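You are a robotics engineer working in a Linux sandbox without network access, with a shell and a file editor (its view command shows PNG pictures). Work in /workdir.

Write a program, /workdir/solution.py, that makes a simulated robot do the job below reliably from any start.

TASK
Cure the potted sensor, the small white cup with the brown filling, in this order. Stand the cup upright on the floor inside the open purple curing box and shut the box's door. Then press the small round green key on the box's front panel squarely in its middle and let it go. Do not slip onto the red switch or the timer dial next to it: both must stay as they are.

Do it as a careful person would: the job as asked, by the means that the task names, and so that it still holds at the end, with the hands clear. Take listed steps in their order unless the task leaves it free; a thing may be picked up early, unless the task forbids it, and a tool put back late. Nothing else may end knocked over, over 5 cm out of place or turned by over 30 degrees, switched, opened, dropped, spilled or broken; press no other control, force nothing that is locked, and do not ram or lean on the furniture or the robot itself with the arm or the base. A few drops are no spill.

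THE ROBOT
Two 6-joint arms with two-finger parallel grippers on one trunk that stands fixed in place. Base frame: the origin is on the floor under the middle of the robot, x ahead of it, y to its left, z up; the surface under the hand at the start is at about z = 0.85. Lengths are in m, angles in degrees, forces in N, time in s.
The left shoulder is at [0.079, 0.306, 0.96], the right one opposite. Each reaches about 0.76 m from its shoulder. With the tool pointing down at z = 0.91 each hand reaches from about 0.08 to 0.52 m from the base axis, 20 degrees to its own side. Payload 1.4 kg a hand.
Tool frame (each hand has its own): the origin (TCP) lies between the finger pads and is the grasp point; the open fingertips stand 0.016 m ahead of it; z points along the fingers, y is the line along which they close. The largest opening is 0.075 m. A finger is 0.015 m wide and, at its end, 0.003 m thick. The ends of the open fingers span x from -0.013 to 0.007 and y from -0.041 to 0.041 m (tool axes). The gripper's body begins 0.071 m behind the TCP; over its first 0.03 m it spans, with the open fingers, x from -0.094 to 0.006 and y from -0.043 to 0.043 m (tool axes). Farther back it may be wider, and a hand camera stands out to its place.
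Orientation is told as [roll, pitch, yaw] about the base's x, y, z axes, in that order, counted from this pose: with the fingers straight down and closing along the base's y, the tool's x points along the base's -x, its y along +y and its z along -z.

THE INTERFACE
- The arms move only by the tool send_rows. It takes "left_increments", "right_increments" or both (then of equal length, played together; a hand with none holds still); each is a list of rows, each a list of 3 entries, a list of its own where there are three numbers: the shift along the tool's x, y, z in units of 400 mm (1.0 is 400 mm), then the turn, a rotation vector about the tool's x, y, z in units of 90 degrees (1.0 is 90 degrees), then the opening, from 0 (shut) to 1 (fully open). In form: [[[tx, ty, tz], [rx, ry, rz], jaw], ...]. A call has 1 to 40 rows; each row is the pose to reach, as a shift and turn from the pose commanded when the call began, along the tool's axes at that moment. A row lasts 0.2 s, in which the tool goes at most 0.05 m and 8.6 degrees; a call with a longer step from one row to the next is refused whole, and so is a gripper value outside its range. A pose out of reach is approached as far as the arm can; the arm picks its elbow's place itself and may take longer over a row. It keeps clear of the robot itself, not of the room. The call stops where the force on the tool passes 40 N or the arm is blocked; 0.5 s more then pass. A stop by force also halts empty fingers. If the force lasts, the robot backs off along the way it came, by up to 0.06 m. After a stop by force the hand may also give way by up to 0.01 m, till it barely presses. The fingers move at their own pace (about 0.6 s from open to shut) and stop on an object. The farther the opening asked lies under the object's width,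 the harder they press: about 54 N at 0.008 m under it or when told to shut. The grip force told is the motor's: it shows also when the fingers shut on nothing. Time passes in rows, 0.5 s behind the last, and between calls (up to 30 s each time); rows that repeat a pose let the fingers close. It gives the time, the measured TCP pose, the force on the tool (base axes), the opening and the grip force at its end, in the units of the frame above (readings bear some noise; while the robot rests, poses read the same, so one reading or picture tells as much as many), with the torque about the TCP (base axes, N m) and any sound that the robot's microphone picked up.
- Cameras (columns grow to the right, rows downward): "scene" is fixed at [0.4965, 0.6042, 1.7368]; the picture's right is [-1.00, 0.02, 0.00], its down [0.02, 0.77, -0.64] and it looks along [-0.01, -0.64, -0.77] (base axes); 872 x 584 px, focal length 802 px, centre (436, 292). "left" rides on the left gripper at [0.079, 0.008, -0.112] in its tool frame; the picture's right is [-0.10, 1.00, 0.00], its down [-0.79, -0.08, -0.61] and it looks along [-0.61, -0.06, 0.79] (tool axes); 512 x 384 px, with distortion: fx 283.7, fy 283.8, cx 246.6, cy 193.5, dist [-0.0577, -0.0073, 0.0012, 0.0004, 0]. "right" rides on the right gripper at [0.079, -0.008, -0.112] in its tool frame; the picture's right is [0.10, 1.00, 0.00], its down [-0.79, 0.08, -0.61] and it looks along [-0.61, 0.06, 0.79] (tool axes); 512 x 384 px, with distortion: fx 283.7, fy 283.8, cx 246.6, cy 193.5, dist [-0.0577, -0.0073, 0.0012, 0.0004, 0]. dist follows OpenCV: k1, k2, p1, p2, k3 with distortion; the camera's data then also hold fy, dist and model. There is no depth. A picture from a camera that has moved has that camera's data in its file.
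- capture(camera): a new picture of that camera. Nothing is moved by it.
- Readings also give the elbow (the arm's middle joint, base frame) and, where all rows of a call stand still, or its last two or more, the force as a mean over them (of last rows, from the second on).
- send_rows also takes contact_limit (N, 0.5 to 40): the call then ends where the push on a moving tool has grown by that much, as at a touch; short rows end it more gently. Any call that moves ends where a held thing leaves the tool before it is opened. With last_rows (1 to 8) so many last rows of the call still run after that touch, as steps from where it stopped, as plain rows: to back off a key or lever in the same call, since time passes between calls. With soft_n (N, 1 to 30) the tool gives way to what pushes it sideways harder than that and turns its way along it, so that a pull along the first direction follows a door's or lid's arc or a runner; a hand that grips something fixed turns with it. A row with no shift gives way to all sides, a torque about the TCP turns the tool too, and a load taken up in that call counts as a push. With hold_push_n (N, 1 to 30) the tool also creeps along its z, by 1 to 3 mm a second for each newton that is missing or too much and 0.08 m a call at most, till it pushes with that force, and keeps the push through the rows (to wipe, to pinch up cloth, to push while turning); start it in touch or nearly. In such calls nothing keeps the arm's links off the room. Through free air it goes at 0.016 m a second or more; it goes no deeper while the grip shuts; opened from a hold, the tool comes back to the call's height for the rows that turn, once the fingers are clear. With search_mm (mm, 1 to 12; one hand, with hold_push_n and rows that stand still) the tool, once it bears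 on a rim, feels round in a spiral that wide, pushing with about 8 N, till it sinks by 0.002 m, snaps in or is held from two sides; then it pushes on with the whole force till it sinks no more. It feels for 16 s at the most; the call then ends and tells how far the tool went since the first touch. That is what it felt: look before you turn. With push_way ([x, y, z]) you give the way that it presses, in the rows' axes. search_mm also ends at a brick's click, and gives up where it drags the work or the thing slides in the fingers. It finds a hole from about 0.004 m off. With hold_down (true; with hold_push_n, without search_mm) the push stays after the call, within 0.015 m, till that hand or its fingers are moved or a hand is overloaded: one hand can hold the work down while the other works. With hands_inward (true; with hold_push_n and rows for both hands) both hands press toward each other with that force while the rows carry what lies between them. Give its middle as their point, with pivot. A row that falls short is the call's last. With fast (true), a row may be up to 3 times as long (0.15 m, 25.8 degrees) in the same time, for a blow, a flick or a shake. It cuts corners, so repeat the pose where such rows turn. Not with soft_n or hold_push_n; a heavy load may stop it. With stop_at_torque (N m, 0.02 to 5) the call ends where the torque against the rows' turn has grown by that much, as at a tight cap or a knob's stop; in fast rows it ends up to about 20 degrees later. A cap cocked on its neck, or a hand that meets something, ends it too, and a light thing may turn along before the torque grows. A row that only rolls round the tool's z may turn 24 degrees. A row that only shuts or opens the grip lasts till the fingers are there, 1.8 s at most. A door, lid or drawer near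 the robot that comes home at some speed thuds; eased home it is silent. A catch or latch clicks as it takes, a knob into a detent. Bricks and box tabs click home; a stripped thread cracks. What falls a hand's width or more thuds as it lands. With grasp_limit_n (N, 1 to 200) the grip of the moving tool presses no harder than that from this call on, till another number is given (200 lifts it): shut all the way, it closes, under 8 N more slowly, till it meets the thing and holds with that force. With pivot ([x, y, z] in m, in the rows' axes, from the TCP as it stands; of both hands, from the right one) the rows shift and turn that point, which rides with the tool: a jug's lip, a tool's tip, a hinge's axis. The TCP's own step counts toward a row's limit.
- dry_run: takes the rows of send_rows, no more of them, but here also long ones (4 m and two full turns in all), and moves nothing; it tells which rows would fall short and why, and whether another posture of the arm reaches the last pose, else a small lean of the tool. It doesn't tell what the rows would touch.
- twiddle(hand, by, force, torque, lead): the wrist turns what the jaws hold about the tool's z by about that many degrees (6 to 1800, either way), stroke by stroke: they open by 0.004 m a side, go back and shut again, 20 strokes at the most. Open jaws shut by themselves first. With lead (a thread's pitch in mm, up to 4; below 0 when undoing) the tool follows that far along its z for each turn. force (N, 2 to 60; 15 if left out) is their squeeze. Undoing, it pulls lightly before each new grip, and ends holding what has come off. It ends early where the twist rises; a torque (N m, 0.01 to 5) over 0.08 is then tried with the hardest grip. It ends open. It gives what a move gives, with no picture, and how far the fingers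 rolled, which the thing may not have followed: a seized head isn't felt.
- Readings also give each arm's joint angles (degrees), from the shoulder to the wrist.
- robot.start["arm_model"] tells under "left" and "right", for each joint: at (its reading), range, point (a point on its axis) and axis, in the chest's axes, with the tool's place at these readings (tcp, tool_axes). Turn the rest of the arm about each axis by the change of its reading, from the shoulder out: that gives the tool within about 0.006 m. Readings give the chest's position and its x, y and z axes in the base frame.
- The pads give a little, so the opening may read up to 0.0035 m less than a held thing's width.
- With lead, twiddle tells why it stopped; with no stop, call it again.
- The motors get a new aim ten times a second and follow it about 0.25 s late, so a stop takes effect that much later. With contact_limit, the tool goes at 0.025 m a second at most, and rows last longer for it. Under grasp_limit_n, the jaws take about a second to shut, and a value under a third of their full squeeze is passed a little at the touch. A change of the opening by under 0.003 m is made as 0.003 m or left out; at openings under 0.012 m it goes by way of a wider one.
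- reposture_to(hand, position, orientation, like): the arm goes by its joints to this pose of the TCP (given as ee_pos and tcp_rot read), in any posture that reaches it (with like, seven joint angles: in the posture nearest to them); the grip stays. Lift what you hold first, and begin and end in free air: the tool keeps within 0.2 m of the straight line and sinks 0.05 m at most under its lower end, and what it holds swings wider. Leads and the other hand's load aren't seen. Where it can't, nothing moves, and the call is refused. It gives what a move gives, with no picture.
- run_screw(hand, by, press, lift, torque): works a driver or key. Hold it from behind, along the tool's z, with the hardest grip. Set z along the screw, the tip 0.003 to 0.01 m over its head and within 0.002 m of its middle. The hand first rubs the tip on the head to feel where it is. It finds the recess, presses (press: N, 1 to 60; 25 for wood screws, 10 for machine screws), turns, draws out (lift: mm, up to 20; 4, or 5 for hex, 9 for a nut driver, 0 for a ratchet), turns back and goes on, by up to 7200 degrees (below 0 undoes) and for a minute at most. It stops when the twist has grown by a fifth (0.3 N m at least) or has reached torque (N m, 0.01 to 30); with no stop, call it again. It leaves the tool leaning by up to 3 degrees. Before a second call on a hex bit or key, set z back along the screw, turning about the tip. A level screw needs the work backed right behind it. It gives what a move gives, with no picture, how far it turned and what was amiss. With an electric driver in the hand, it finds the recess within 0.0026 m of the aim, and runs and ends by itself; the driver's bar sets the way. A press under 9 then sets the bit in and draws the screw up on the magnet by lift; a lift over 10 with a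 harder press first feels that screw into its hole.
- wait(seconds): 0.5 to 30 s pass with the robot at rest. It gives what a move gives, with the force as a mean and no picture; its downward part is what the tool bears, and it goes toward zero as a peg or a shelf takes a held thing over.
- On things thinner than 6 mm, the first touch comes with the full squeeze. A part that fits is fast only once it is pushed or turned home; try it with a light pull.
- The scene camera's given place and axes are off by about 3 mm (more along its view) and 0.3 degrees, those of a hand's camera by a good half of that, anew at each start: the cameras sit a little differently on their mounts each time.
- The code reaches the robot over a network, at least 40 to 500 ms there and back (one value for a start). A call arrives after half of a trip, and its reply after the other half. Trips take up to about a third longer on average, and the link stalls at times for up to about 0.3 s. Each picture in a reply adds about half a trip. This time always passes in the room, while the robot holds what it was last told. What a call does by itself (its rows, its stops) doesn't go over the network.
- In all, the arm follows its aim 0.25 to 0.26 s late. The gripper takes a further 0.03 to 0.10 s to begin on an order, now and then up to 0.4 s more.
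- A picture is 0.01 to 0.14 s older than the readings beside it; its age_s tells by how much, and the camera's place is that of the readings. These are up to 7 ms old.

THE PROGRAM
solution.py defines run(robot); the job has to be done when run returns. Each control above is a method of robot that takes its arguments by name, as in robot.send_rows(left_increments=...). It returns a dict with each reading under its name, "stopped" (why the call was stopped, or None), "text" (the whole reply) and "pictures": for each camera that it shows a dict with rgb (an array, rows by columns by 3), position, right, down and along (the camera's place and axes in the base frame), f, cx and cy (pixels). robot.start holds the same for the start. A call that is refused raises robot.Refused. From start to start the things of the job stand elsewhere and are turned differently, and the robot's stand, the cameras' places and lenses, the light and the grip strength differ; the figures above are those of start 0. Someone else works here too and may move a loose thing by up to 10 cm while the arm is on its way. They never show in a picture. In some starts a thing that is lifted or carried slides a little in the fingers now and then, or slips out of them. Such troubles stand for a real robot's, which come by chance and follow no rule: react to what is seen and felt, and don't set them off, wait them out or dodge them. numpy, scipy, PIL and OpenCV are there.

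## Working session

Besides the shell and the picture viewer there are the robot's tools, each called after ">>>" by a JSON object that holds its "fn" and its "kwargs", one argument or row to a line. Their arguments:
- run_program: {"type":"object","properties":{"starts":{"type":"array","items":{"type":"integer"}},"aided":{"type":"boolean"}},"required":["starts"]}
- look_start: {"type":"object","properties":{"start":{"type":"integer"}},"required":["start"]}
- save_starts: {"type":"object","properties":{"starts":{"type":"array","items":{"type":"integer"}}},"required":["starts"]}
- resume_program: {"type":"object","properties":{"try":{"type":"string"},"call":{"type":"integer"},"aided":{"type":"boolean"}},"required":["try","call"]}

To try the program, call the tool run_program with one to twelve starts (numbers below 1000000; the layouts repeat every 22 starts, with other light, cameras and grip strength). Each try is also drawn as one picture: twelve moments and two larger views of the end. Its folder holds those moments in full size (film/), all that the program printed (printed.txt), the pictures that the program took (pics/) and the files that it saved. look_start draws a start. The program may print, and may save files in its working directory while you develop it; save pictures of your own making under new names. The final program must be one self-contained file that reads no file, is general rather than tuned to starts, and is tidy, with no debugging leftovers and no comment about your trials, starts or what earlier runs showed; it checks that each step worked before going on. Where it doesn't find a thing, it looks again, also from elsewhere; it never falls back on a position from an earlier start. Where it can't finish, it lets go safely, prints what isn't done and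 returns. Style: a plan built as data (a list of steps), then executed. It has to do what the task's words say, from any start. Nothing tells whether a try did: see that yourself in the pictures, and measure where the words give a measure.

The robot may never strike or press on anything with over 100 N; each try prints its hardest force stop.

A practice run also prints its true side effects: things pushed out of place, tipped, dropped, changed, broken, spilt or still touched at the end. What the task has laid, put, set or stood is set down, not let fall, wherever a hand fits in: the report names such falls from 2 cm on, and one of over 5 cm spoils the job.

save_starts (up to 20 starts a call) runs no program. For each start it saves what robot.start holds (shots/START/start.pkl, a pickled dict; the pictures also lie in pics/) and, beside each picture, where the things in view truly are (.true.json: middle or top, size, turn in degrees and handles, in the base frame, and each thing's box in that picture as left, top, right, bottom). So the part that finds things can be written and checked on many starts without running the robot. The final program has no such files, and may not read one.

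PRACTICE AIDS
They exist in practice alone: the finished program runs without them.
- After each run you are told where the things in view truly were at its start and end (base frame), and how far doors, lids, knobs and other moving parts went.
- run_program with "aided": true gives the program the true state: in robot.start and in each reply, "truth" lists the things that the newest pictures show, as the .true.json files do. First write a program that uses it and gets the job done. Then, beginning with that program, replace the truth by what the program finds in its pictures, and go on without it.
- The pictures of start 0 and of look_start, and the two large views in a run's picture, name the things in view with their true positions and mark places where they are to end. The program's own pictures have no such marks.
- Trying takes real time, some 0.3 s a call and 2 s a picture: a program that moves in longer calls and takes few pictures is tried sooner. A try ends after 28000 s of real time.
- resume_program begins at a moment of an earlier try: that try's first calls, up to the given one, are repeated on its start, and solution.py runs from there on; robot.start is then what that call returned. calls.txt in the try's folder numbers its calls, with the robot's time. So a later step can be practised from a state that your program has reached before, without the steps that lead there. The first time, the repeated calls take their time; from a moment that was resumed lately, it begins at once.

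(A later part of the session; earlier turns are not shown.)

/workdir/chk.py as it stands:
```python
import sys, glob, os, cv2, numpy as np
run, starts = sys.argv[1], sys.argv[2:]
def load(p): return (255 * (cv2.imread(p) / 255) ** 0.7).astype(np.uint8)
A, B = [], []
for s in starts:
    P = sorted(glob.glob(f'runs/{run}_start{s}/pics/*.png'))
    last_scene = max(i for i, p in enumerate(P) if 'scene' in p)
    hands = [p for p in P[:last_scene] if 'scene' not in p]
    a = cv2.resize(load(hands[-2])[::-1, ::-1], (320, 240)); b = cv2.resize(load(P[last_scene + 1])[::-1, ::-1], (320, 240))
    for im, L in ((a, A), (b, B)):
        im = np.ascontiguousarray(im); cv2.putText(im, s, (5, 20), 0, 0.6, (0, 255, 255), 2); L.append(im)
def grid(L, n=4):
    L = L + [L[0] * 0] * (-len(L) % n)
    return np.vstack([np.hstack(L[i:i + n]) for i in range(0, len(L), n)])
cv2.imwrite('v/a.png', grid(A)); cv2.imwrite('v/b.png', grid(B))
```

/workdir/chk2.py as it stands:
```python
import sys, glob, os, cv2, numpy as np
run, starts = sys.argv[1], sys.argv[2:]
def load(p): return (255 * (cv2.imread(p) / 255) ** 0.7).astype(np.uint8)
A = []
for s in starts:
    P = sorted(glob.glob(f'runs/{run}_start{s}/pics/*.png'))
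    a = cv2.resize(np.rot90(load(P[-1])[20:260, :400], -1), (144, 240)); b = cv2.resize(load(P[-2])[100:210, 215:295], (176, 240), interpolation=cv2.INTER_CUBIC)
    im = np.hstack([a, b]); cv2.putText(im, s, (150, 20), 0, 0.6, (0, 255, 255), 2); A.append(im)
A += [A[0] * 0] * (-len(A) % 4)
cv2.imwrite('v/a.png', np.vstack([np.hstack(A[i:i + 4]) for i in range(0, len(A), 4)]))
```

>>> {"fn": "run_program", "kwargs": {
  "starts": [2201,2204,2206,2209,2211,2214,2216,2218,2219,2221]
}}

```text
start 2201: the program ran to its end; ended at 225 s after 109 calls; force stops 0; side effects: none; picture: runs/024_start2201/film.png
truly, at the start (base frame, m): potted sensor cup middle [0.477, -0.394, 0.873], turned 9.0 degrees; curing box floor top [0.76, 0.018, 0.885], turned -90.0 degrees; curing box door middle [0.504, 0.143, 0.976], turned to 90.0 degrees (shut 0.0, open 110.0); curing box start key middle [0.63, -0.177, 0.912], slid to -0.0 (shut 0.0, open 0.003); curing box power switch middle [0.628, -0.13, 0.912], turned to 7.0 degrees (shut -7.0, open 7.0); curing box timer dial middle [0.619, -0.155, 0.978], turned to 20.0 degrees (shut -70.0, open 70.0); loaded board middle [0.48, 0.27, 0.851], turned -90.0 degrees; reflow oven start key middle [0.568, 0.43, 1.03], slid to -0.0 (shut 0.0, open 0.003); reflow oven profile dial middle [0.557, 0.51, 1.015], turned to -70.0 degrees (shut -70.0, open 70.0); vacuum chamber pump switch middle [0.586, -0.725, 0.91], turned to -7.0 degrees (shut -7.0, open 7.0); reflow oven drawer middle [0.621, 0.56, 0.909], slid to 0.0 (shut 0.0, open 0.23); lacquered board middle [0.47, -0.2, 0.856], turned -90.0 degrees; power boards drawer middle [0.638, -0.68, 0.665], slid to 0.0 (shut 0.0, open 0.425); vacuum chamber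 lid middle [0.718, -0.57, 0.97], turned to -0.0 degrees (shut 0.0, open 100.0)
truly, at the end (base frame, m): curing box door middle [0.639, 0.022, 0.976], turned to 0.0 degrees (shut 0.0, open 110.0); curing box start key middle [0.63, -0.177, 0.912], slid to -0.0 (shut 0.0, open 0.003); curing box power switch middle [0.628, -0.13, 0.912], turned to 7.0 degrees (shut -7.0, open 7.0); curing box timer dial middle [0.619, -0.155, 0.978], turned to 20.0 degrees (shut -70.0, open 70.0); reflow oven profile dial middle [0.557, 0.51, 1.015], turned to -70.0 degrees (shut -70.0, open 70.0); reflow oven start key middle [0.568, 0.43, 1.03], slid to -0.0 (shut 0.0, open 0.003); loaded board middle [0.48, 0.27, 0.851], turned -90.0 degrees; lacquered board middle [0.47, -0.2, 0.856], turned -90.0 degrees
truly, parts that move: curing box door turns from 0 (shut) to 110 (open) degrees: 90 at the start, 0 to 90 on the way, 0 at the end; curing box start key slides from 0 (shut) to 3 (open) mm: -0 at the start, -0 to 3 on the way, -0 at the end; curing box power switch turns from -7 (shut) to 7 (open) degrees: 7 at the start, 7 to 7 on the way, 7 at the end; curing box timer dial turns from -70 (shut) to 70 (open) degrees: 20 at the start, 20 to 20 on the way, 20 at the end; reflow oven start key slides from 0 (shut) to 3 (open) mm: -0 at the start, -0 to -0 on the way, -0 at the end; reflow oven profile dial turns from -70 (shut) to 70 (open) degrees: -70 at the start, -70 to -70 on the way, -70 at the end; vacuum chamber pump switch turns from -7 (shut) to 7 (open) degrees: -7 at the start, -7 to -7 on the way, -7 at the end; reflow oven drawer slides from 0 (shut) to 230 (open) mm: 0 at the start, 0 to 0 on the way, 0 at the end
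Trouble: the cup is not in front of the hand
The cup is in the shut box, the start key was pressed and the cure has run.

start 2204: the program ran to its end; ended at 224 s after 97 calls; force stops 0; side effects: none; picture: runs/024_start2204/film.png
truly, at the start (base frame, m): potted sensor cup middle [0.554, -0.35, 0.873], turned 169.0 degrees; curing box floor top [0.76, 0.018, 0.885], turned -90.0 degrees; curing box door middle [0.504, 0.143, 0.976], turned to 90.0 degrees (shut 0.0, open 110.0); curing box start key middle [0.63, -0.177, 0.912], slid to -0.0 (shut 0.0, open 0.003); curing box power switch middle [0.628, -0.13, 0.912], turned to 7.0 degrees (shut -7.0, open 7.0); curing box timer dial middle [0.619, -0.155, 0.978], turned to 20.0 degrees (shut -70.0, open 70.0); loaded board middle [0.48, 0.27, 0.851], turned -90.0 degrees; reflow oven profile dial middle [0.557, 0.51, 1.015], turned to -70.0 degrees (shut -70.0, open 70.0); vacuum chamber pump switch middle [0.586, -0.725, 0.91], turned to -7.0 degrees (shut -7.0, open 7.0); reflow oven drawer middle [0.621, 0.56, 0.909], slid to 0.0 (shut 0.0, open 0.23); lacquered board middle [0.47, -0.2, 0.856], turned -90.0 degrees; power boards drawer middle [0.638, -0.68, 0.665], slid to 0.0 (shut 0.0, open 0.425); vacuum chamber lid middle [0.718, -0.57, 0.97], turned to -0.0 degrees (shut 0.0, open 100.0)
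truly, at the end (base frame, m): curing box door middle [0.639, 0.022, 0.976], turned to 0.0 degrees (shut 0.0, open 110.0); curing box start key middle [0.63, -0.177, 0.912], slid to -0.0 (shut 0.0, open 0.003); curing box power switch middle [0.628, -0.13, 0.912], turned to 7.0 degrees (shut -7.0, open 7.0); curing box timer dial middle [0.619, -0.155, 0.978], turned to 20.0 degrees (shut -70.0, open 70.0); reflow oven profile dial middle [0.557, 0.51, 1.015], turned to -70.0 degrees (shut -70.0, open 70.0); reflow oven start key middle [0.568, 0.43, 1.03], slid to -0.0 (shut 0.0, open 0.003); loaded board middle [0.48, 0.27, 0.851], turned -90.0 degrees; lacquered board middle [0.47, -0.2, 0.856], turned -90.0 degrees
truly, parts that move: curing box door turns from 0 (shut) to 110 (open) degrees: 90 at the start, 0 to 90 on the way, 0 at the end; curing box start key slides from 0 (shut) to 3 (open) mm: -0 at the start, -0 to 3 on the way, -0 at the end; curing box power switch turns from -7 (shut) to 7 (open) degrees: 7 at the start, 7 to 7 on the way, 7 at the end; curing box timer dial turns from -70 (shut) to 70 (open) degrees: 20 at the start, 20 to 20 on the way, 20 at the end; reflow oven profile dial turns from -70 (shut) to 70 (open) degrees: -70 at the start, -70 to -70 on the way, -70 at the end; vacuum chamber pump switch turns from -7 (shut) to 7 (open) degrees: -7 at the start, -7 to -7 on the way, -7 at the end; reflow oven drawer slides from 0 (shut) to 230 (open) mm: 0 at the start, 0 to 0 on the way, 0 at the end; power boards drawer slides from 0 (shut) to 425 (open) mm: 0 at the start, 0 to 0 on the way, 0 at the end
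The cup is in the shut box, the start key was pressed and the cure has run.

start 2206: the program ran to its end; ended at 222 s after 105 calls; force stops 0; side effects: none; picture: runs/024_start2206/film.png
truly, at the start (base frame, m): potted sensor cup middle [0.59, -0.399, 0.873], turned -118.0 degrees; curing box floor top [0.76, 0.018, 0.885], turned -90.0 degrees; curing box door middle [0.504, 0.143, 0.976], turned to 90.0 degrees (shut 0.0, open 110.0); curing box start key middle [0.63, -0.177, 0.912], slid to -0.0 (shut 0.0, open 0.003); curing box power switch middle [0.628, -0.13, 0.912], turned to 7.0 degrees (shut -7.0, open 7.0); curing box timer dial middle [0.619, -0.155, 0.978], turned to 20.0 degrees (shut -70.0, open 70.0); loaded board middle [0.48, 0.27, 0.851], turned -90.0 degrees; reflow oven start key middle [0.568, 0.43, 1.03], slid to -0.0 (shut 0.0, open 0.003); vacuum chamber pump switch middle [0.586, -0.725, 0.91], turned to -7.0 degrees (shut -7.0, open 7.0); reflow oven drawer middle [0.621, 0.56, 0.909], slid to 0.0 (shut 0.0, open 0.23); lacquered board middle [0.47, -0.2, 0.856], turned -90.0 degrees; power boards drawer middle [0.638, -0.68, 0.665], slid to 0.0 (shut 0.0, open 0.425); vacuum chamber lid middle [0.718, -0.57, 0.97], turned to -0.0 degrees (shut 0.0, open 100.0)
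truly, at the end (base frame, m): curing box door middle [0.639, 0.022, 0.976], turned to 0.0 degrees (shut 0.0, open 110.0); curing box start key middle [0.63, -0.177, 0.912], slid to -0.0 (shut 0.0, open 0.003); curing box power switch middle [0.628, -0.13, 0.912], turned to 7.0 degrees (shut -7.0, open 7.0); curing box timer dial middle [0.619, -0.155, 0.978], turned to 20.0 degrees (shut -70.0, open 70.0); reflow oven start key middle [0.568, 0.43, 1.03], slid to -0.0 (shut 0.0, open 0.003); loaded board middle [0.48, 0.27, 0.851], turned -90.0 degrees; lacquered board middle [0.47, -0.2, 0.856], turned -90.0 degrees; reflow oven drawer middle [0.621, 0.56, 0.909], slid to 0.0 (shut 0.0, open 0.23)
truly, parts that move: curing box door turns from 0 (shut) to 110 (open) degrees: 90 at the start, 0 to 90 on the way, 0 at the end; curing box start key slides from 0 (shut) to 3 (open) mm: -0 at the start, -0 to 3 on the way, -0 at the end; curing box power switch turns from -7 (shut) to 7 (open) degrees: 7 at the start, 7 to 7 on the way, 7 at the end; curing box timer dial turns from -70 (shut) to 70 (open) degrees: 20 at the start, 20 to 20 on the way, 20 at the end; reflow oven start key slides from 0 (shut) to 3 (open) mm: -0 at the start, -0 to -0 on the way, -0 at the end; vacuum chamber pump switch turns from -7 (shut) to 7 (open) degrees: -7 at the start, -7 to -7 on the way, -7 at the end; reflow oven drawer slides from 0 (shut) to 230 (open) mm: 0 at the start, 0 to 0 on the way, 0 at the end; power boards drawer slides from 0 (shut) to 425 (open) mm: 0 at the start, 0 to 0 on the way, 0 at the end
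Trouble: the cup is not in front of the hand
The cup is in the shut box, the start key was pressed and the cure has run.

start 2209: the program ran to its end; ended at 242 s after 101 calls; force stops 0; side effects: none; picture: runs/024_start2209/film.png
truly, at the start (base frame, m): potted sensor cup middle [0.446, -0.565, 0.873], turned -154.0 degrees; curing box floor top [0.762, -0.454, 0.885], turned -135.0 degrees; curing box door middle [0.669, -0.185, 0.976], turned to 90.0 degrees (shut 0.0, open 110.0); curing box start key middle [0.532, -0.5, 0.912], slid to -0.0 (shut 0.0, open 0.003); curing box power switch middle [0.564, -0.465, 0.912], turned to 7.0 degrees (shut -7.0, open 7.0); curing box timer dial middle [0.54, -0.476, 0.978], turned to 20.0 degrees (shut -70.0, open 70.0); vacuum chamber pump switch middle [0.114, -0.856, 0.91], turned to -7.0 degrees (shut -7.0, open 7.0); vacuum chamber lid middle [0.317, -0.84, 0.97], turned to -0.0 degrees (shut 0.0, open 100.0); lacquered board middle [0.403, -0.403, 0.856], turned -135.0 degrees; power boards drawer middle [0.182, -0.861, 0.665], slid to 0.0 (shut 0.0, open 0.425); vacuum chamber middle [0.245, -0.902, 0.944], turned -135.0 degrees; vacuum chamber vent valve middle [0.106, -0.955, 1.046], turned to 0.0 degrees (shut 0.0, open 90.0); scrap drawer middle [0.182, -0.861, 0.5], slid to 0.0 (shut 0.0, open 0.425)
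truly, at the end (base frame, m): curing box door middle [0.68, -0.366, 0.976], turned to 0.0 degrees (shut 0.0, open 110.0); curing box start key middle [0.532, -0.5, 0.912], slid to -0.0 (shut 0.0, open 0.003); curing box power switch middle [0.564, -0.465, 0.912], turned to 7.0 degrees (shut -7.0, open 7.0); curing box timer dial middle [0.54, -0.476, 0.978], turned to 20.0 degrees (shut -70.0, open 70.0); lacquered board middle [0.403, -0.403, 0.856], turned -135.0 degrees; vacuum chamber lid middle [0.317, -0.84, 0.97], turned to -0.0 degrees (shut 0.0, open 100.0); vacuum chamber pump switch middle [0.114, -0.856, 0.91], turned to -7.0 degrees (shut -7.0, open 7.0)
truly, parts that move: curing box door turns from 0 (shut) to 110 (open) degrees: 90 at the start, 0 to 90 on the way, 0 at the end; curing box start key slides from 0 (shut) to 3 (open) mm: -0 at the start, -0 to 2.4 on the way, -0 at the end; curing box power switch turns from -7 (shut) to 7 (open) degrees: 7 at the start, 7 to 7 on the way, 7 at the end; curing box timer dial turns from -70 (shut) to 70 (open) degrees: 20 at the start, 20 to 20 on the way, 20 at the end; vacuum chamber pump switch turns from -7 (shut) to 7 (open) degrees: -7 at the start, -7 to -7 on the way, -7 at the end; vacuum chamber lid turns from 0 (shut) to 100 (open) degrees: -0 at the start, -0 to -0 on the way, -0 at the end; power boards drawer slides from 0 (shut) to 425 (open) mm: 0 at the start, 0 to 0 on the way, 0 at the end; vacuum chamber vent valve turns from 0 (shut) to 90 (open) degrees: 0 at the start, 0 to 0 on the way, 0 at the end
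The cup is in the shut box, the start key was pressed and the cure has run.

start 2211: the program ran to its end; ended at 229 s after 95 calls; force stops 0; side effects: none; picture: runs/024_start2211/film.png
truly, at the start (base frame, m): potted sensor cup middle [0.609, -0.298, 0.873], turned -107.0 degrees; curing box floor top [0.76, 0.018, 0.885], turned -90.0 degrees; curing box door middle [0.504, 0.143, 0.976], turned to 90.0 degrees (shut 0.0, open 110.0); curing box start key middle [0.63, -0.177, 0.912], slid to -0.0 (shut 0.0, open 0.003); curing box power switch middle [0.628, -0.13, 0.912], turned to 7.0 degrees (shut -7.0, open 7.0); curing box timer dial middle [0.619, -0.155, 0.978], turned to 20.0 degrees (shut -70.0, open 70.0); loaded board middle [0.48, 0.27, 0.851], turned -90.0 degrees; lacquered board middle [0.47, -0.2, 0.856], turned -90.0 degrees; reflow oven drawer middle [0.621, 0.56, 0.909], slid to 0.0 (shut 0.0, open 0.23); vacuum chamber lid middle [0.718, -0.57, 0.97], turned to -0.0 degrees (shut 0.0, open 100.0)
truly, at the end (base frame, m): curing box door middle [0.639, 0.022, 0.976], turned to 0.0 degrees (shut 0.0, open 110.0); curing box start key middle [0.63, -0.177, 0.912], slid to -0.0 (shut 0.0, open 0.003); curing box power switch middle [0.628, -0.13, 0.912], turned to 7.0 degrees (shut -7.0, open 7.0); curing box timer dial middle [0.619, -0.155, 0.978], turned to 20.0 degrees (shut -70.0, open 70.0); loaded board middle [0.48, 0.27, 0.851], turned -90.0 degrees; lacquered board middle [0.47, -0.2, 0.856], turned -90.0 degrees
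truly, parts that move: curing box door turns from 0 (shut) to 110 (open) degrees: 90 at the start, 0 to 90 on the way, 0 at the end; curing box start key slides from 0 (shut) to 3 (open) mm: -0 at the start, -0 to 3 on the way, -0 at the end; curing box power switch turns from -7 (shut) to 7 (open) degrees: 7 at the start, 7 to 7 on the way, 7 at the end; curing box timer dial turns from -70 (shut) to 70 (open) degrees: 20 at the start, 20 to 20 on the way, 20 at the end; reflow oven drawer slides from 0 (shut) to 230 (open) mm: 0 at the start, 0 to 0 on the way, 0 at the end; vacuum chamber lid turns from 0 (shut) to 100 (open) degrees: -0 at the start, -0 to -0 on the way, -0 at the end; reflow oven start key slides from 0 (shut) to 3 (open) mm: -0 at the start, -0 to -0 on the way, -0 at the end; reflow oven profile dial turns from -70 (shut) to 70 (open) degrees: -70 at the start, -70 to -70 on the way, -70 at the end
The cup is in the shut box, the start key was pressed and the cure has run.

start 2214: the program ran to its end; ended at 238 s after 98 calls; force stops 0; side effects: none; picture: runs/024_start2214/film.png
truly, at the start (base frame, m): potted sensor cup middle [0.527, -0.238, 0.873], turned -48.0 degrees; curing box door middle [0.454, 0.193, 0.976], turned to 90.0 degrees (shut 0.0, open 110.0); curing box start key middle [0.58, -0.127, 0.912], slid to -0.0 (shut 0.0, open 0.003); curing box power switch middle [0.578, -0.08, 0.912], turned to 7.0 degrees (shut -7.0, open 7.0); curing box timer dial middle [0.569, -0.105, 0.978], turned to 20.0 degrees (shut -70.0, open 70.0); loaded board middle [0.43, 0.32, 0.851], turned -90.0 degrees; lacquered board middle [0.42, -0.15, 0.856], turned -90.0 degrees; reflow oven drawer middle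 [0.571, 0.61, 0.909], slid to 0.0 (shut 0.0, open 0.23); vacuum chamber lid middle [0.668, -0.52, 0.97], turned to -0.0 degrees (shut 0.0, open 100.0); vacuum chamber pump switch middle [0.536, -0.675, 0.91], turned to -7.0 degrees (shut -7.0, open 7.0); power boards drawer middle [0.588, -0.63, 0.665], slid to 0.0 (shut 0.0, open 0.425); reflow oven middle [0.7, 0.61, 0.99], turned -90.0 degrees
truly, at the end (base frame, m): curing box door middle [0.589, 0.072, 0.976], turned to 0.0 degrees (shut 0.0, open 110.0); curing box start key middle [0.58, -0.127, 0.912], slid to -0.0 (shut 0.0, open 0.003); curing box power switch middle [0.578, -0.08, 0.912], turned to 7.0 degrees (shut -7.0, open 7.0); curing box timer dial middle [0.569, -0.105, 0.978], turned to 20.0 degrees (shut -70.0, open 70.0); vacuum chamber pump switch middle [0.536, -0.675, 0.91], turned to -7.0 degrees (shut -7.0, open 7.0); lacquered board middle [0.42, -0.15, 0.856], turned -90.0 degrees
truly, parts that move: curing box door turns from 0 (shut) to 110 (open) degrees: 90 at the start, -0 to 90 on the way, 0 at the end; curing box start key slides from 0 (shut) to 3 (open) mm: -0 at the start, -0 to 3 on the way, -0 at the end; curing box power switch turns from -7 (shut) to 7 (open) degrees: 7 at the start, 7 to 7 on the way, 7 at the end; curing box timer dial turns from -70 (shut) to 70 (open) degrees: 20 at the start, 20 to 20 on the way, 20 at the end; reflow oven drawer slides from 0 (shut) to 230 (open) mm: 0 at the start, 0 to 0 on the way, 0 at the end; vacuum chamber lid turns from 0 (shut) to 100 (open) degrees: -0 at the start, -0 to -0 on the way, -0 at the end; vacuum chamber pump switch turns from -7 (shut) to 7 (open) degrees: -7 at the start, -7 to -7 on the way, -7 at the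 end; power boards drawer slides from 0 (shut) to 425 (open) mm: 0 at the start, 0 to 0 on the way, 0 at the end
The cup is in the shut box, the start key was pressed and the cure has run.

start 2216: the program ran to its end; ended at 233 s after 111 calls; force stops 0; side effects: none; picture: runs/024_start2216/film.png
truly, at the start (base frame, m): potted sensor cup middle [0.58, -0.243, 0.873], turned 70.0 degrees; curing box floor top [0.76, 0.018, 0.885], turned -90.0 degrees; curing box door middle [0.504, 0.143, 0.976], turned to 90.0 degrees (shut 0.0, open 110.0); curing box start key middle [0.63, -0.177, 0.912], slid to -0.0 (shut 0.0, open 0.003); curing box power switch middle [0.628, -0.13, 0.912], turned to 7.0 degrees (shut -7.0, open 7.0); curing box timer dial middle [0.619, -0.155, 0.978], turned to 20.0 degrees (shut -70.0, open 70.0); loaded board middle [0.48, 0.27, 0.851], turned -90.0 degrees; lacquered board middle [0.47, -0.2, 0.856], turned -90.0 degrees; reflow oven start key middle [0.568, 0.43, 1.03], slid to -0.0 (shut 0.0, open 0.003); reflow oven profile dial middle [0.557, 0.51, 1.015], turned to -70.0 degrees (shut -70.0, open 70.0); reflow oven drawer middle [0.621, 0.56, 0.909], slid to 0.0 (shut 0.0, open 0.23); vacuum chamber lid middle [0.718, -0.57, 0.97], turned to -0.0 degrees (shut 0.0, open 100.0)
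truly, at the end (base frame, m): curing box door middle [0.639, 0.022, 0.976], turned to 0.0 degrees (shut 0.0, open 110.0); curing box start key middle [0.63, -0.177, 0.912], slid to -0.0 (shut 0.0, open 0.003); curing box power switch middle [0.628, -0.13, 0.912], turned to 7.0 degrees (shut -7.0, open 7.0); curing box timer dial middle [0.619, -0.155, 0.978], turned to 20.0 degrees (shut -70.0, open 70.0); reflow oven profile dial middle [0.557, 0.51, 1.015], turned to -70.0 degrees (shut -70.0, open 70.0); reflow oven start key middle [0.568, 0.43, 1.03], slid to -0.0 (shut 0.0, open 0.003); loaded board middle [0.48, 0.27, 0.851], turned -90.0 degrees; lacquered board middle [0.47, -0.2, 0.856], turned -90.0 degrees; reflow oven drawer middle [0.621, 0.56, 0.909], slid to 0.0 (shut 0.0, open 0.23)
truly, parts that move: curing box door turns from 0 (shut) to 110 (open) degrees: 90 at the start, -0 to 90 on the way, 0 at the end; curing box start key slides from 0 (shut) to 3 (open) mm: -0 at the start, -0 to 3 on the way, -0 at the end; curing box power switch turns from -7 (shut) to 7 (open) degrees: 7 at the start, 7 to 7 on the way, 7 at the end; curing box timer dial turns from -70 (shut) to 70 (open) degrees: 20 at the start, 20 to 20 on the way, 20 at the end; reflow oven start key slides from 0 (shut) to 3 (open) mm: -0 at the start, -0 to -0 on the way, -0 at the end; reflow oven profile dial turns from -70 (shut) to 70 (open) degrees: -70 at the start, -70 to -70 on the way, -70 at the end; reflow oven drawer slides from 0 (shut) to 230 (open) mm: 0 at the start, 0 to 0 on the way, 0 at the end; vacuum chamber lid turns from 0 (shut) to 100 (open) degrees: -0 at the start, -0 to -0 on the way, -0 at the end
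The cup is in the shut box, the start key was pressed and the cure has run.

start 2218: the program ran to its end; ended at 202 s after 102 calls; force stops 0; side effects: none; picture: runs/024_start2218/film.png
truly, at the start (base frame, m): potted sensor cup middle [0.587, -0.26, 0.873], turned 103.0 degrees; curing box floor top [0.76, 0.018, 0.885], turned -90.0 degrees; curing box door middle [0.504, 0.143, 0.976], turned to 90.0 degrees (shut 0.0, open 110.0); curing box start key middle [0.63, -0.177, 0.912], slid to -0.0 (shut 0.0, open 0.003); curing box power switch middle [0.628, -0.13, 0.912], turned to 7.0 degrees (shut -7.0, open 7.0); curing box timer dial middle [0.619, -0.155, 0.978], turned to 20.0 degrees (shut -70.0, open 70.0); loaded board middle [0.48, 0.27, 0.851], turned -90.0 degrees; lacquered board middle [0.47, -0.2, 0.856], turned -90.0 degrees; reflow oven start key middle [0.568, 0.43, 1.03], slid to -0.0 (shut 0.0, open 0.003); reflow oven profile dial middle [0.557, 0.51, 1.015], turned to -70.0 degrees (shut -70.0, open 70.0); reflow oven drawer middle [0.621, 0.56, 0.909], slid to 0.0 (shut 0.0, open 0.23); vacuum chamber lid middle [0.718, -0.57, 0.97], turned to -0.0 degrees (shut 0.0, open 100.0)
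truly, at the end (base frame, m): curing box door middle [0.639, 0.022, 0.976], turned to 0.0 degrees (shut 0.0, open 110.0); curing box start key middle [0.63, -0.177, 0.912], slid to -0.0 (shut 0.0, open 0.003); curing box power switch middle [0.628, -0.13, 0.912], turned to 7.0 degrees (shut -7.0, open 7.0); curing box timer dial middle [0.619, -0.155, 0.978], turned to 20.0 degrees (shut -70.0, open 70.0); reflow oven profile dial middle [0.557, 0.51, 1.015], turned to -70.0 degrees (shut -70.0, open 70.0); reflow oven start key middle [0.568, 0.43, 1.03], slid to -0.0 (shut 0.0, open 0.003); loaded board middle [0.48, 0.27, 0.851], turned -90.0 degrees; lacquered board middle [0.47, -0.2, 0.856], turned -90.0 degrees
truly, parts that move: curing box door turns from 0 (shut) to 110 (open) degrees: 90 at the start, 0 to 90 on the way, 0 at the end; curing box start key slides from 0 (shut) to 3 (open) mm: -0 at the start, -0 to 3 on the way, -0 at the end; curing box power switch turns from -7 (shut) to 7 (open) degrees: 7 at the start, 7 to 7 on the way, 7 at the end; curing box timer dial turns from -70 (shut) to 70 (open) degrees: 20 at the start, 20 to 20 on the way, 20 at the end; reflow oven start key slides from 0 (shut) to 3 (open) mm: -0 at the start, -0 to -0 on the way, -0 at the end; reflow oven profile dial turns from -70 (shut) to 70 (open) degrees: -70 at the start, -70 to -70 on the way, -70 at the end; reflow oven drawer slides from 0 (shut) to 230 (open) mm: 0 at the start, 0 to 0 on the way, 0 at the end; vacuum chamber lid turns from 0 (shut) to 100 (open) degrees: -0 at the start, -0 to -0 on the way, -0 at the end
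The cup is in the shut box, the start key was pressed and the cure has run.

start 2219: the program ran to its end; ended at 199 s after 91 calls; force stops 0; side effects: none; picture: runs/024_start2219/film.png
truly, at the start (base frame, m): potted sensor cup middle [0.597, -0.263, 0.873], turned 174.0 degrees; curing box floor top [0.76, 0.018, 0.885], turned -90.0 degrees; curing box door middle [0.504, 0.143, 0.976], turned to 90.0 degrees (shut 0.0, open 110.0); curing box start key middle [0.63, -0.177, 0.912], slid to -0.0 (shut 0.0, open 0.003); curing box power switch middle [0.628, -0.13, 0.912], turned to 7.0 degrees (shut -7.0, open 7.0); curing box timer dial middle [0.619, -0.155, 0.978], turned to 20.0 degrees (shut -70.0, open 70.0); loaded board middle [0.48, 0.27, 0.851], turned -90.0 degrees; lacquered board middle [0.47, -0.2, 0.856], turned -90.0 degrees; reflow oven start key middle [0.568, 0.43, 1.03], slid to -0.0 (shut 0.0, open 0.003); reflow oven profile dial middle [0.557, 0.51, 1.015], turned to -70.0 degrees (shut -70.0, open 70.0); reflow oven drawer middle [0.621, 0.56, 0.909], slid to 0.0 (shut 0.0, open 0.23); vacuum chamber lid middle [0.718, -0.57, 0.97], turned to -0.0 degrees (shut 0.0, open 100.0)
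truly, at the end (base frame, m): curing box door middle [0.639, 0.022, 0.976], turned to 0.0 degrees (shut 0.0, open 110.0); curing box start key middle [0.63, -0.177, 0.912], slid to -0.0 (shut 0.0, open 0.003); curing box power switch middle [0.628, -0.13, 0.912], turned to 7.0 degrees (shut -7.0, open 7.0); curing box timer dial middle [0.619, -0.155, 0.978], turned to 20.0 degrees (shut -70.0, open 70.0); reflow oven profile dial middle [0.557, 0.51, 1.015], turned to -70.0 degrees (shut -70.0, open 70.0); reflow oven start key middle [0.568, 0.43, 1.03], slid to -0.0 (shut 0.0, open 0.003); loaded board middle [0.48, 0.27, 0.851], turned -90.0 degrees; lacquered board middle [0.47, -0.2, 0.856], turned -90.0 degrees; reflow oven drawer middle [0.621, 0.56, 0.909], slid to 0.0 (shut 0.0, open 0.23)
truly, parts that move: curing box door turns from 0 (shut) to 110 (open) degrees: 90 at the start, 0 to 90 on the way, 0 at the end; curing box start key slides from 0 (shut) to 3 (open) mm: -0 at the start, -0 to 3 on the way, -0 at the end; curing box power switch turns from -7 (shut) to 7 (open) degrees: 7 at the start, 7 to 7 on the way, 7 at the end; curing box timer dial turns from -70 (shut) to 70 (open) degrees: 20 at the start, 20 to 20 on the way, 20 at the end; reflow oven start key slides from 0 (shut) to 3 (open) mm: -0 at the start, -0 to -0 on the way, -0 at the end; reflow oven profile dial turns from -70 (shut) to 70 (open) degrees: -70 at the start, -70 to -70 on the way, -70 at the end; reflow oven drawer slides from 0 (shut) to 230 (open) mm: 0 at the start, 0 to 0 on the way, 0 at the end; vacuum chamber lid turns from 0 (shut) to 100 (open) degrees: -0 at the start, -0 to -0 on the way, -0 at the end
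The cup is in the shut box, the start key was pressed and the cure has run.

start 2221: the program ran to its end; ended at 263 s after 115 calls; force stops 0; side effects: none; picture: runs/024_start2221/film.png
truly, at the start (base frame, m): potted sensor cup middle [0.381, -0.26, 0.873], turned -64.0 degrees; curing box door middle [0.454, 0.193, 0.976], turned to 90.0 degrees (shut 0.0, open 110.0); curing box start key middle [0.58, -0.127, 0.912], slid to -0.0 (shut 0.0, open 0.003); curing box power switch middle [0.578, -0.08, 0.912], turned to 7.0 degrees (shut -7.0, open 7.0); curing box timer dial middle [0.569, -0.105, 0.978], turned to 20.0 degrees (shut -70.0, open 70.0); loaded board middle [0.43, 0.32, 0.851], turned -90.0 degrees; vacuum chamber pump switch middle [0.536, -0.675, 0.91], turned to -7.0 degrees (shut -7.0, open 7.0); vacuum chamber lid middle [0.668, -0.52, 0.97], turned to -0.0 degrees (shut 0.0, open 100.0); reflow oven drawer middle [0.571, 0.61, 0.909], slid to 0.0 (shut 0.0, open 0.23); power boards drawer middle [0.588, -0.63, 0.665], slid to 0.0 (shut 0.0, open 0.425); vacuum chamber middle [0.661, -0.615, 0.944], turned -90.0 degrees; lacquered board middle [0.42, -0.15, 0.856], turned -90.0 degrees; reflow oven middle [0.7, 0.61, 0.99], turned -90.0 degrees
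truly, at the end (base frame, m): curing box door middle [0.589, 0.072, 0.976], turned to 0.0 degrees (shut 0.0, open 110.0); curing box start key middle [0.58, -0.127, 0.912], slid to -0.0 (shut 0.0, open 0.003); curing box power switch middle [0.578, -0.08, 0.912], turned to 7.0 degrees (shut -7.0, open 7.0); curing box timer dial middle [0.569, -0.105, 0.978], turned to 20.0 degrees (shut -70.0, open 70.0); loaded board middle [0.43, 0.32, 0.851], turned -90.0 degrees; reflow oven profile dial middle [0.507, 0.56, 1.015], turned to -70.0 degrees (shut -70.0, open 70.0); vacuum chamber pump switch middle [0.536, -0.675, 0.91], turned to -7.0 degrees (shut -7.0, open 7.0); lacquered board middle [0.42, -0.15, 0.856], turned -90.0 degrees; reflow oven drawer middle [0.571, 0.61, 0.909], slid to 0.0 (shut 0.0, open 0.23)
truly, parts that move: curing box door turns from 0 (shut) to 110 (open) degrees: 90 at the start, 0 to 90 on the way, 0 at the end; curing box start key slides from 0 (shut) to 3 (open) mm: -0 at the start, -0 to 3 on the way, -0 at the end; curing box power switch turns from -7 (shut) to 7 (open) degrees: 7 at the start, 7 to 7 on the way, 7 at the end; curing box timer dial turns from -70 (shut) to 70 (open) degrees: 20 at the start, 20 to 20 on the way, 20 at the end; vacuum chamber pump switch turns from -7 (shut) to 7 (open) degrees: -7 at the start, -7 to -7 on the way, -7 at the end; vacuum chamber lid turns from 0 (shut) to 100 (open) degrees: -0 at the start, -0 to -0 on the way, -0 at the end; reflow oven drawer slides from 0 (shut) to 230 (open) mm: 0 at the start, 0 to 0 on the way, 0 at the end; power boards drawer slides from 0 (shut) to 425 (open) mm: 0 at the start, 0 to 0 on the way, 0 at the end
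Trouble: the cup is not in front of the hand
The cup is in the shut box, the start key was pressed and the cure has run.
```

```bash
cd /workdir && cp solution.py final_candidate2.py && S="2201 2204 2206 2209 2211 2214 2216 2218 2219 2221"; python3 chk.py 024 $S && cp v/a.png v/c1.png && cp v/b.png v/c2.png && sed -i 's/load(P\[-2\])\[100/load(P[-4])[100/' chk2.py && python3 chk2.py 024 $S && cp v/a.png v/c3.png
```

```text
(no output)
```

View /workdir/v/c1.png

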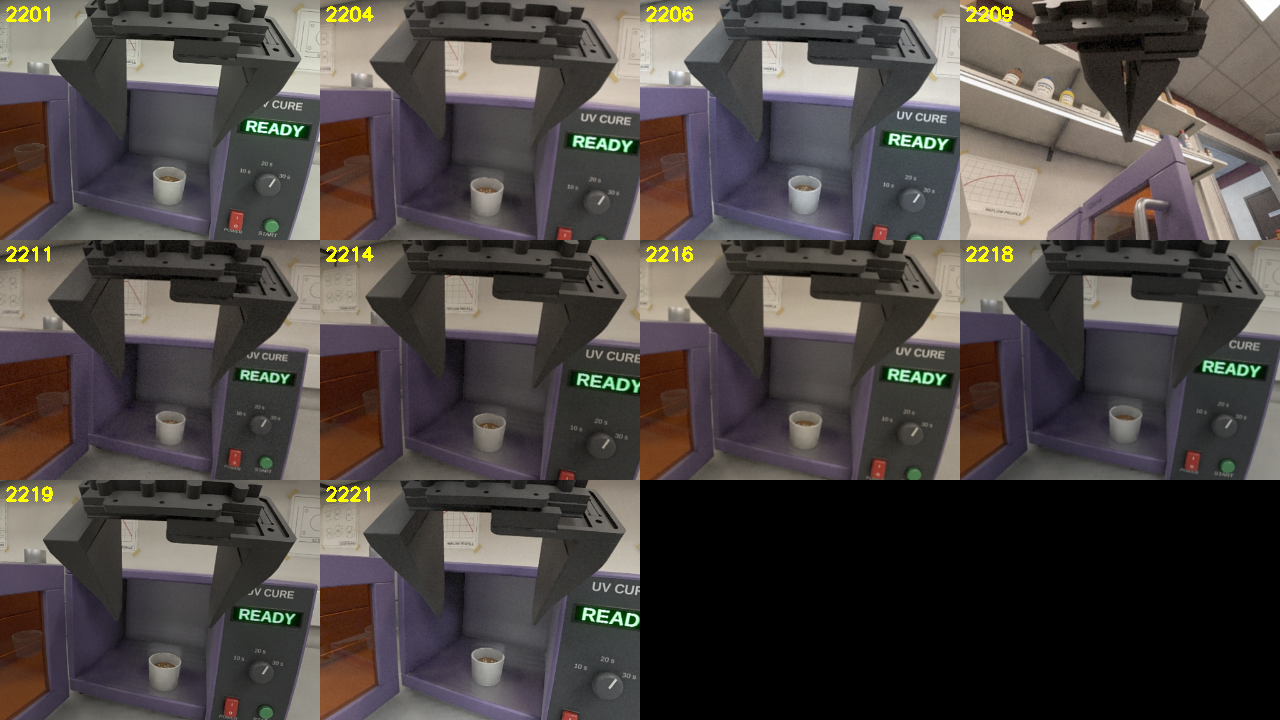

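View /workdir/v/c2.png

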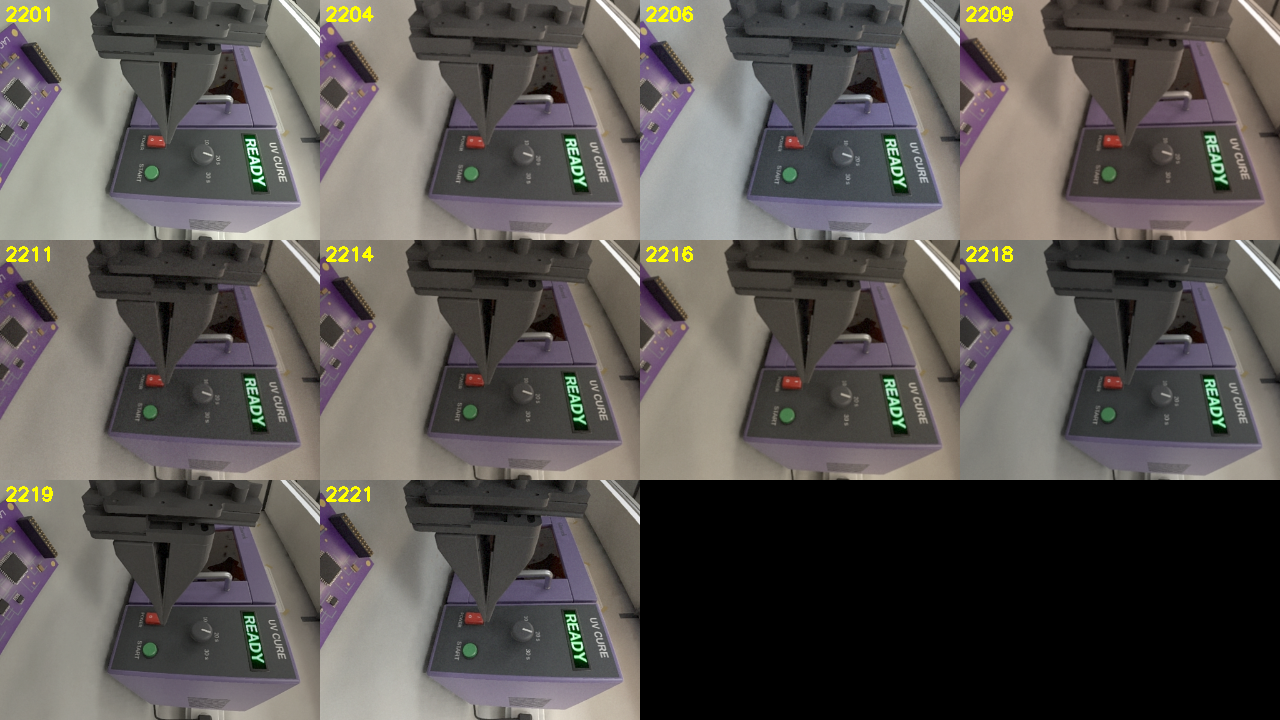

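View /workdir/v/c3.png

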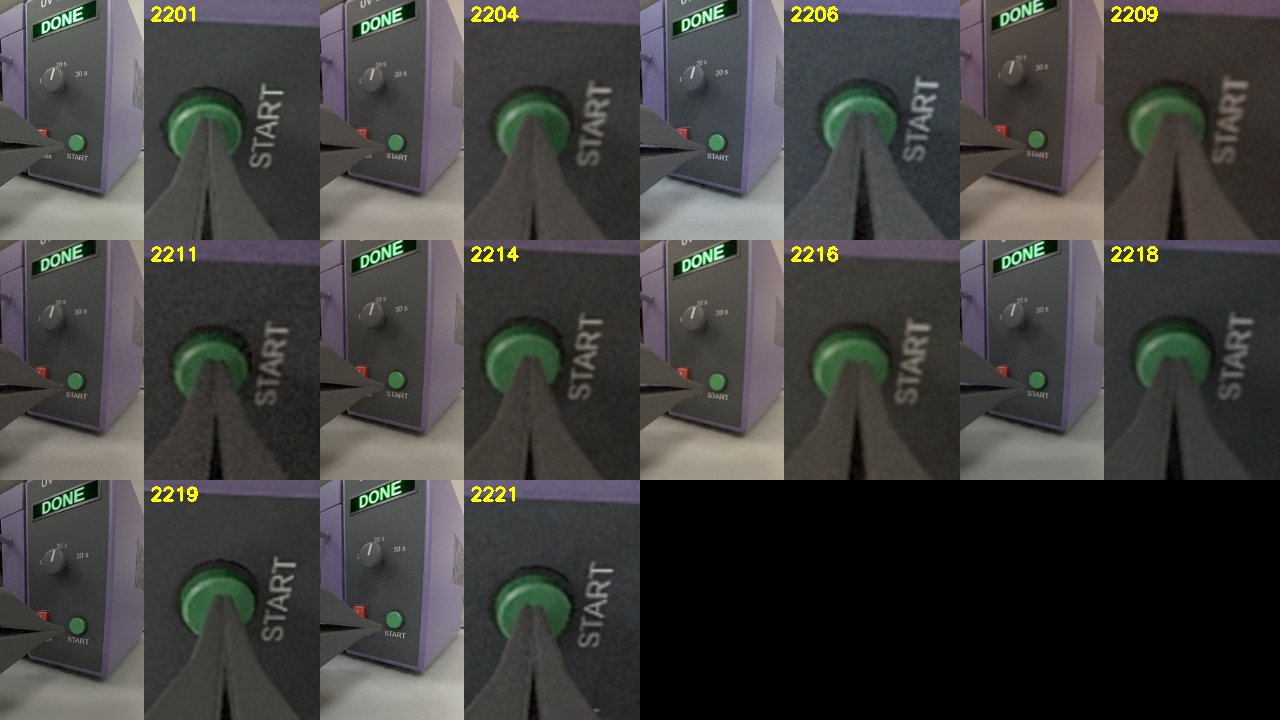

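```bash
cd /workdir && ls runs/024_start2209/pics/*.png | xargs -n1 basename | tr '\n' ' '; echo; tail -22 runs/024_start2209/calls.txt | cut -c1-200; python3 - <<'EOF'
import glob, os, cv2, numpy as np
def load(p): return (255 * (cv2.imread(p) / 255) ** 0.7).astype(np.uint8)
rows = []
P = sorted(glob.glob('runs/024_start2209/pics/*.png'))
H = [p for p in P if 'scene' not in p][-13:-7]
rows.append(np.hstack([cv2.resize(load(p)[::-1, ::-1], (213, 160)) for p in H]))
for s in (2201, 2206, 2221):
    P = sorted(glob.glob(f'runs/024_start{s}/pics/*.png'))
    sc = [i for i, p in enumerate(P) if 'scene' in p]
    k = sc[-2]; print(s, [os.path.basename(P[i]) for i in sc])
    ims = [load(P[sc[-3]]), load(P[k - 2])[::-1, ::-1], load(P[k - 1])[::-1, ::-1], load(P[k]), load(P[k + 1])[::-1, ::-1], load(P[k + 2])[::-1, ::-1]]
    row = np.hstack([cv2.resize(i, (213, 160)) for i in ims]); cv2.putText(row, str(s), (5, 20), 0, 0.6, (0, 255, 255), 2); rows.append(row)
cv2.imwrite('v/c4.png', np.vstack(rows))
EOF
```

```text
000_left.png 000_right.png 000_scene.png 002_right.png 005_right.png 007_left.png 010_left.png 011_scene.png 018_scene.png 019_scene.png 023_right.png 024_right.png 026_right.png 029_right.png 039_right.png 042_right.png 045_right.png 048_right.png 058_right.png 061_right.png 067_right.png 071_right.png 073_right.png 082_right.png 087_left.png 094_scene.png 098_right.png 105_scene.png 107_right.png 109_right.png 112_right.png 114_right.png 122_right.png 123_right.png 126_right.png 
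80 175.2 s send_rows
81 179.1 s send_rows
82 179.5 s capture
83 185.4 s send_rows
84 185.8 s capture
85 188.1 s send_rows
86 188.5 s capture
87 191.4 s send_rows
88 191.8 s capture
89 195.7 s send_rows
90 196.0 s capture
91 197.4 s send_rows
92 198.5 s send_rows
93 199.6 s send_rows
94 200.7 s send_rows
95 201.7 s send_rows
96 203.8 s send_rows
97 204.2 s capture
98 204.9 s capture
99 235.9 s wait
100 236.3 s capture
101 241.6 s send_rows
2201 ['000_scene.png', '011_scene.png', '017_scene.png', '018_scene.png', '029_scene.png', '106_scene.png']
2206 ['000_scene.png', '011_scene.png', '017_scene.png', '018_scene.png', '029_scene.png', '098_scene.png']
2221 ['000_scene.png', '011_scene.png', '018_scene.png', '019_scene.png', '030_scene.png', '116_scene.png']
```

View /workdir/v/c4.png

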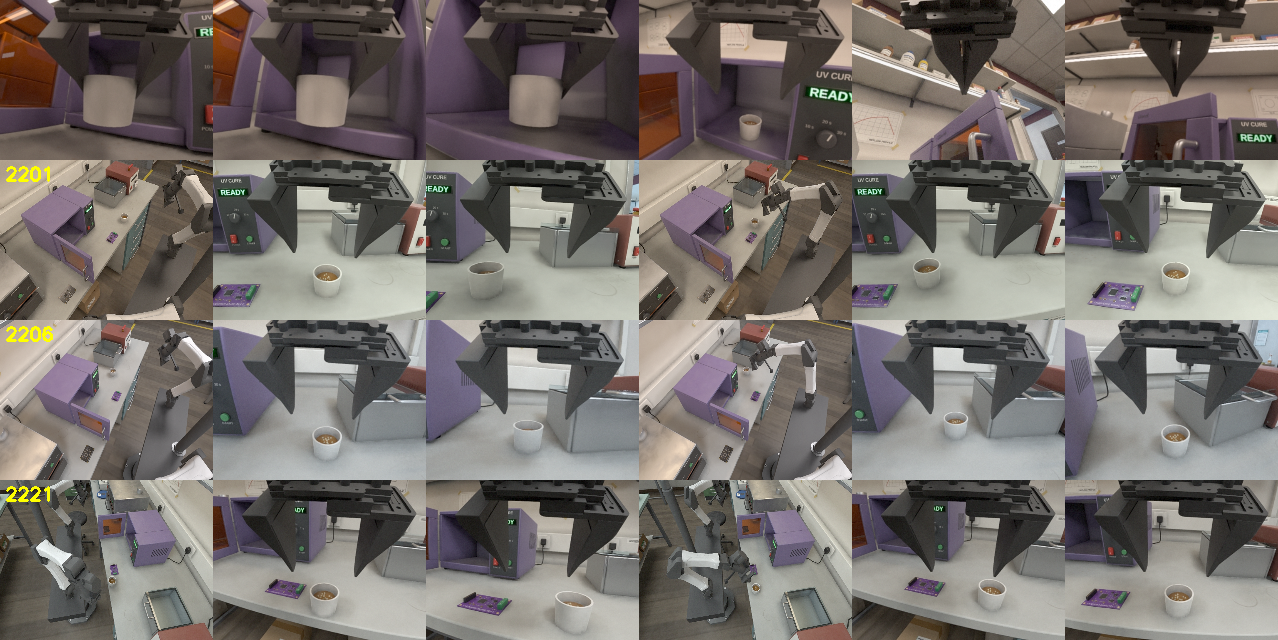

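```bash
cd /workdir && for s in 95 9 17 21 0 8; do echo "== $s"; sed -n '/^press_key/,$p' runs/023_start$s/log.txt | sed -n '/^push_until/,/PRESSED/p' | grep -E "creep|PRESSED" | cut -c1-130; done
```

```text
== 95
   creep [2. 0. 0.] tip [  -8.2 -326.3   62.5] F [-3.8 -2.1  3. ] 
   creep [2. 0. 0.] tip [  -6.6 -326.3   62.3] F [-5.9 -0.7  3.3] 
   creep [2. 0. 0.] tip [  -5.3 -326.2   62.7] F [-7.5 -2.6  2.8] 
   creep [2. 0. 0.] tip [  -4.4 -326.2   62.4] F [-7.9 -1.3  2.4] CLICK
   creep [2. 0. 0.] tip [  -3.8 -326.1   62.3] F [-10.4  -2.    3.1] CLICK
   PRESSED tip [  -4.1 -326.1   62.3] placed True
== 9
   creep [ 1.4 -1.4  0. ] tip [  -7.9 -325.7   63. ] F [-3.6  0.9  1.9] 
   creep [ 1.4 -1.4  0. ] tip [  -6.8 -326.4   61.9] F [-6.2  1.2  3.3] 
   creep [ 1.4 -1.4  0. ] tip [  -5.9 -326.2   61.9] F [-6.5  2.   2. ] 
   creep [ 1.4 -1.4  0. ] tip [  -4.8 -326.2   61.9] F [-6.2  3.2  2. ] CLICK
   creep [ 1.4 -1.4  0. ] tip [  -3.7 -326.    61.9] F [-7.1  4.   2. ] CLICK
   PRESSED tip [  -4.1 -326.1   62. ] placed True
== 17
   creep [2. 0. 0.] tip [  -8.9 -326.2   62.4] F [-5.1 -1.8  3. ] 
   creep [2. 0. 0.] tip [  -7.4 -326.4   62.4] F [-3.9  0.2  2.2] 
   creep [2. 0. 0.] tip [  -6.  -326.1   62.3] F [-7.6 -1.9  2.9] CLICK
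   creep [2. 0. 0.] tip [  -4.9 -326.4   62. ] F [-8.8 -1.1  3.7] CLICK
   PRESSED tip [  -5.3 -326.5   62.2] placed True
== 21
   creep [ 2. -0.  0.] tip [  -9.4 -326.6   62.2] F [-2.4 -0.7  2.2] 
   creep [ 2. -0.  0.] tip [  -7.1 -326.7   62.7] F [-3.4 -1.4  2.4] 
   creep [ 2. -0.  0.] tip [  -6.1 -326.6   62.2] F [-5.5 -2.   1.9] 
   creep [ 2. -0.  0.] tip [  -4.7 -326.6   61.8] F [-6.8 -2.2  3.8] 
   creep [ 2. -0.  0.] tip [  -3.7 -326.7   61.9] F [-6.5 -2.   2.9] CLICK
   creep [ 2. -0.  0.] tip [  -3.2 -326.7   61.8] F [-10.   -3.2   4.9] CLICK
   PRESSED tip [  -3.7 -326.4   62.3] placed True
== 0
   creep [2. 0. 0.] tip [  -7.7 -326.3   63.4] F [-4.2 -3.3  3. ] 
   creep [2. 0. 0.] tip [  -6.  -326.7   63.2] F [-6.  -1.7  2.2] 
   creep [2. 0. 0.] tip [  -5.3 -326.9   63.3] F [-7.9 -5.   3.6] 
   creep [2. 0. 0.] tip [  -4.6 -326.6   63.2] F [-5.3 -2.6  3. ] CLICK
   creep [2. 0. 0.] tip [  -3.1 -326.5   63.1] F [-9.9 -3.1  2.7] CLICK
   PRESSED tip [  -3.2 -326.7   63.1] placed True
== 8
   creep [2. 0. 0.] tip [  -7.2 -326.1   61.8] F [-4.2 -1.2  0.9] 
   creep [2. 0. 0.] tip [  -5.8 -326.2   61.4] F [-4.9 -2.2  2.4] 
   creep [2. 0. 0.] tip [  -4.6 -326.1   61.2] F [-6.7 -0.9  2.4] CLICK
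   creep [2. 0. 0.] tip [  -3.9 -326.1   61.1] F [-9.2 -2.7  3.3] CLICK
   PRESSED tip [  -4.4 -325.9   61.7] placed True
```

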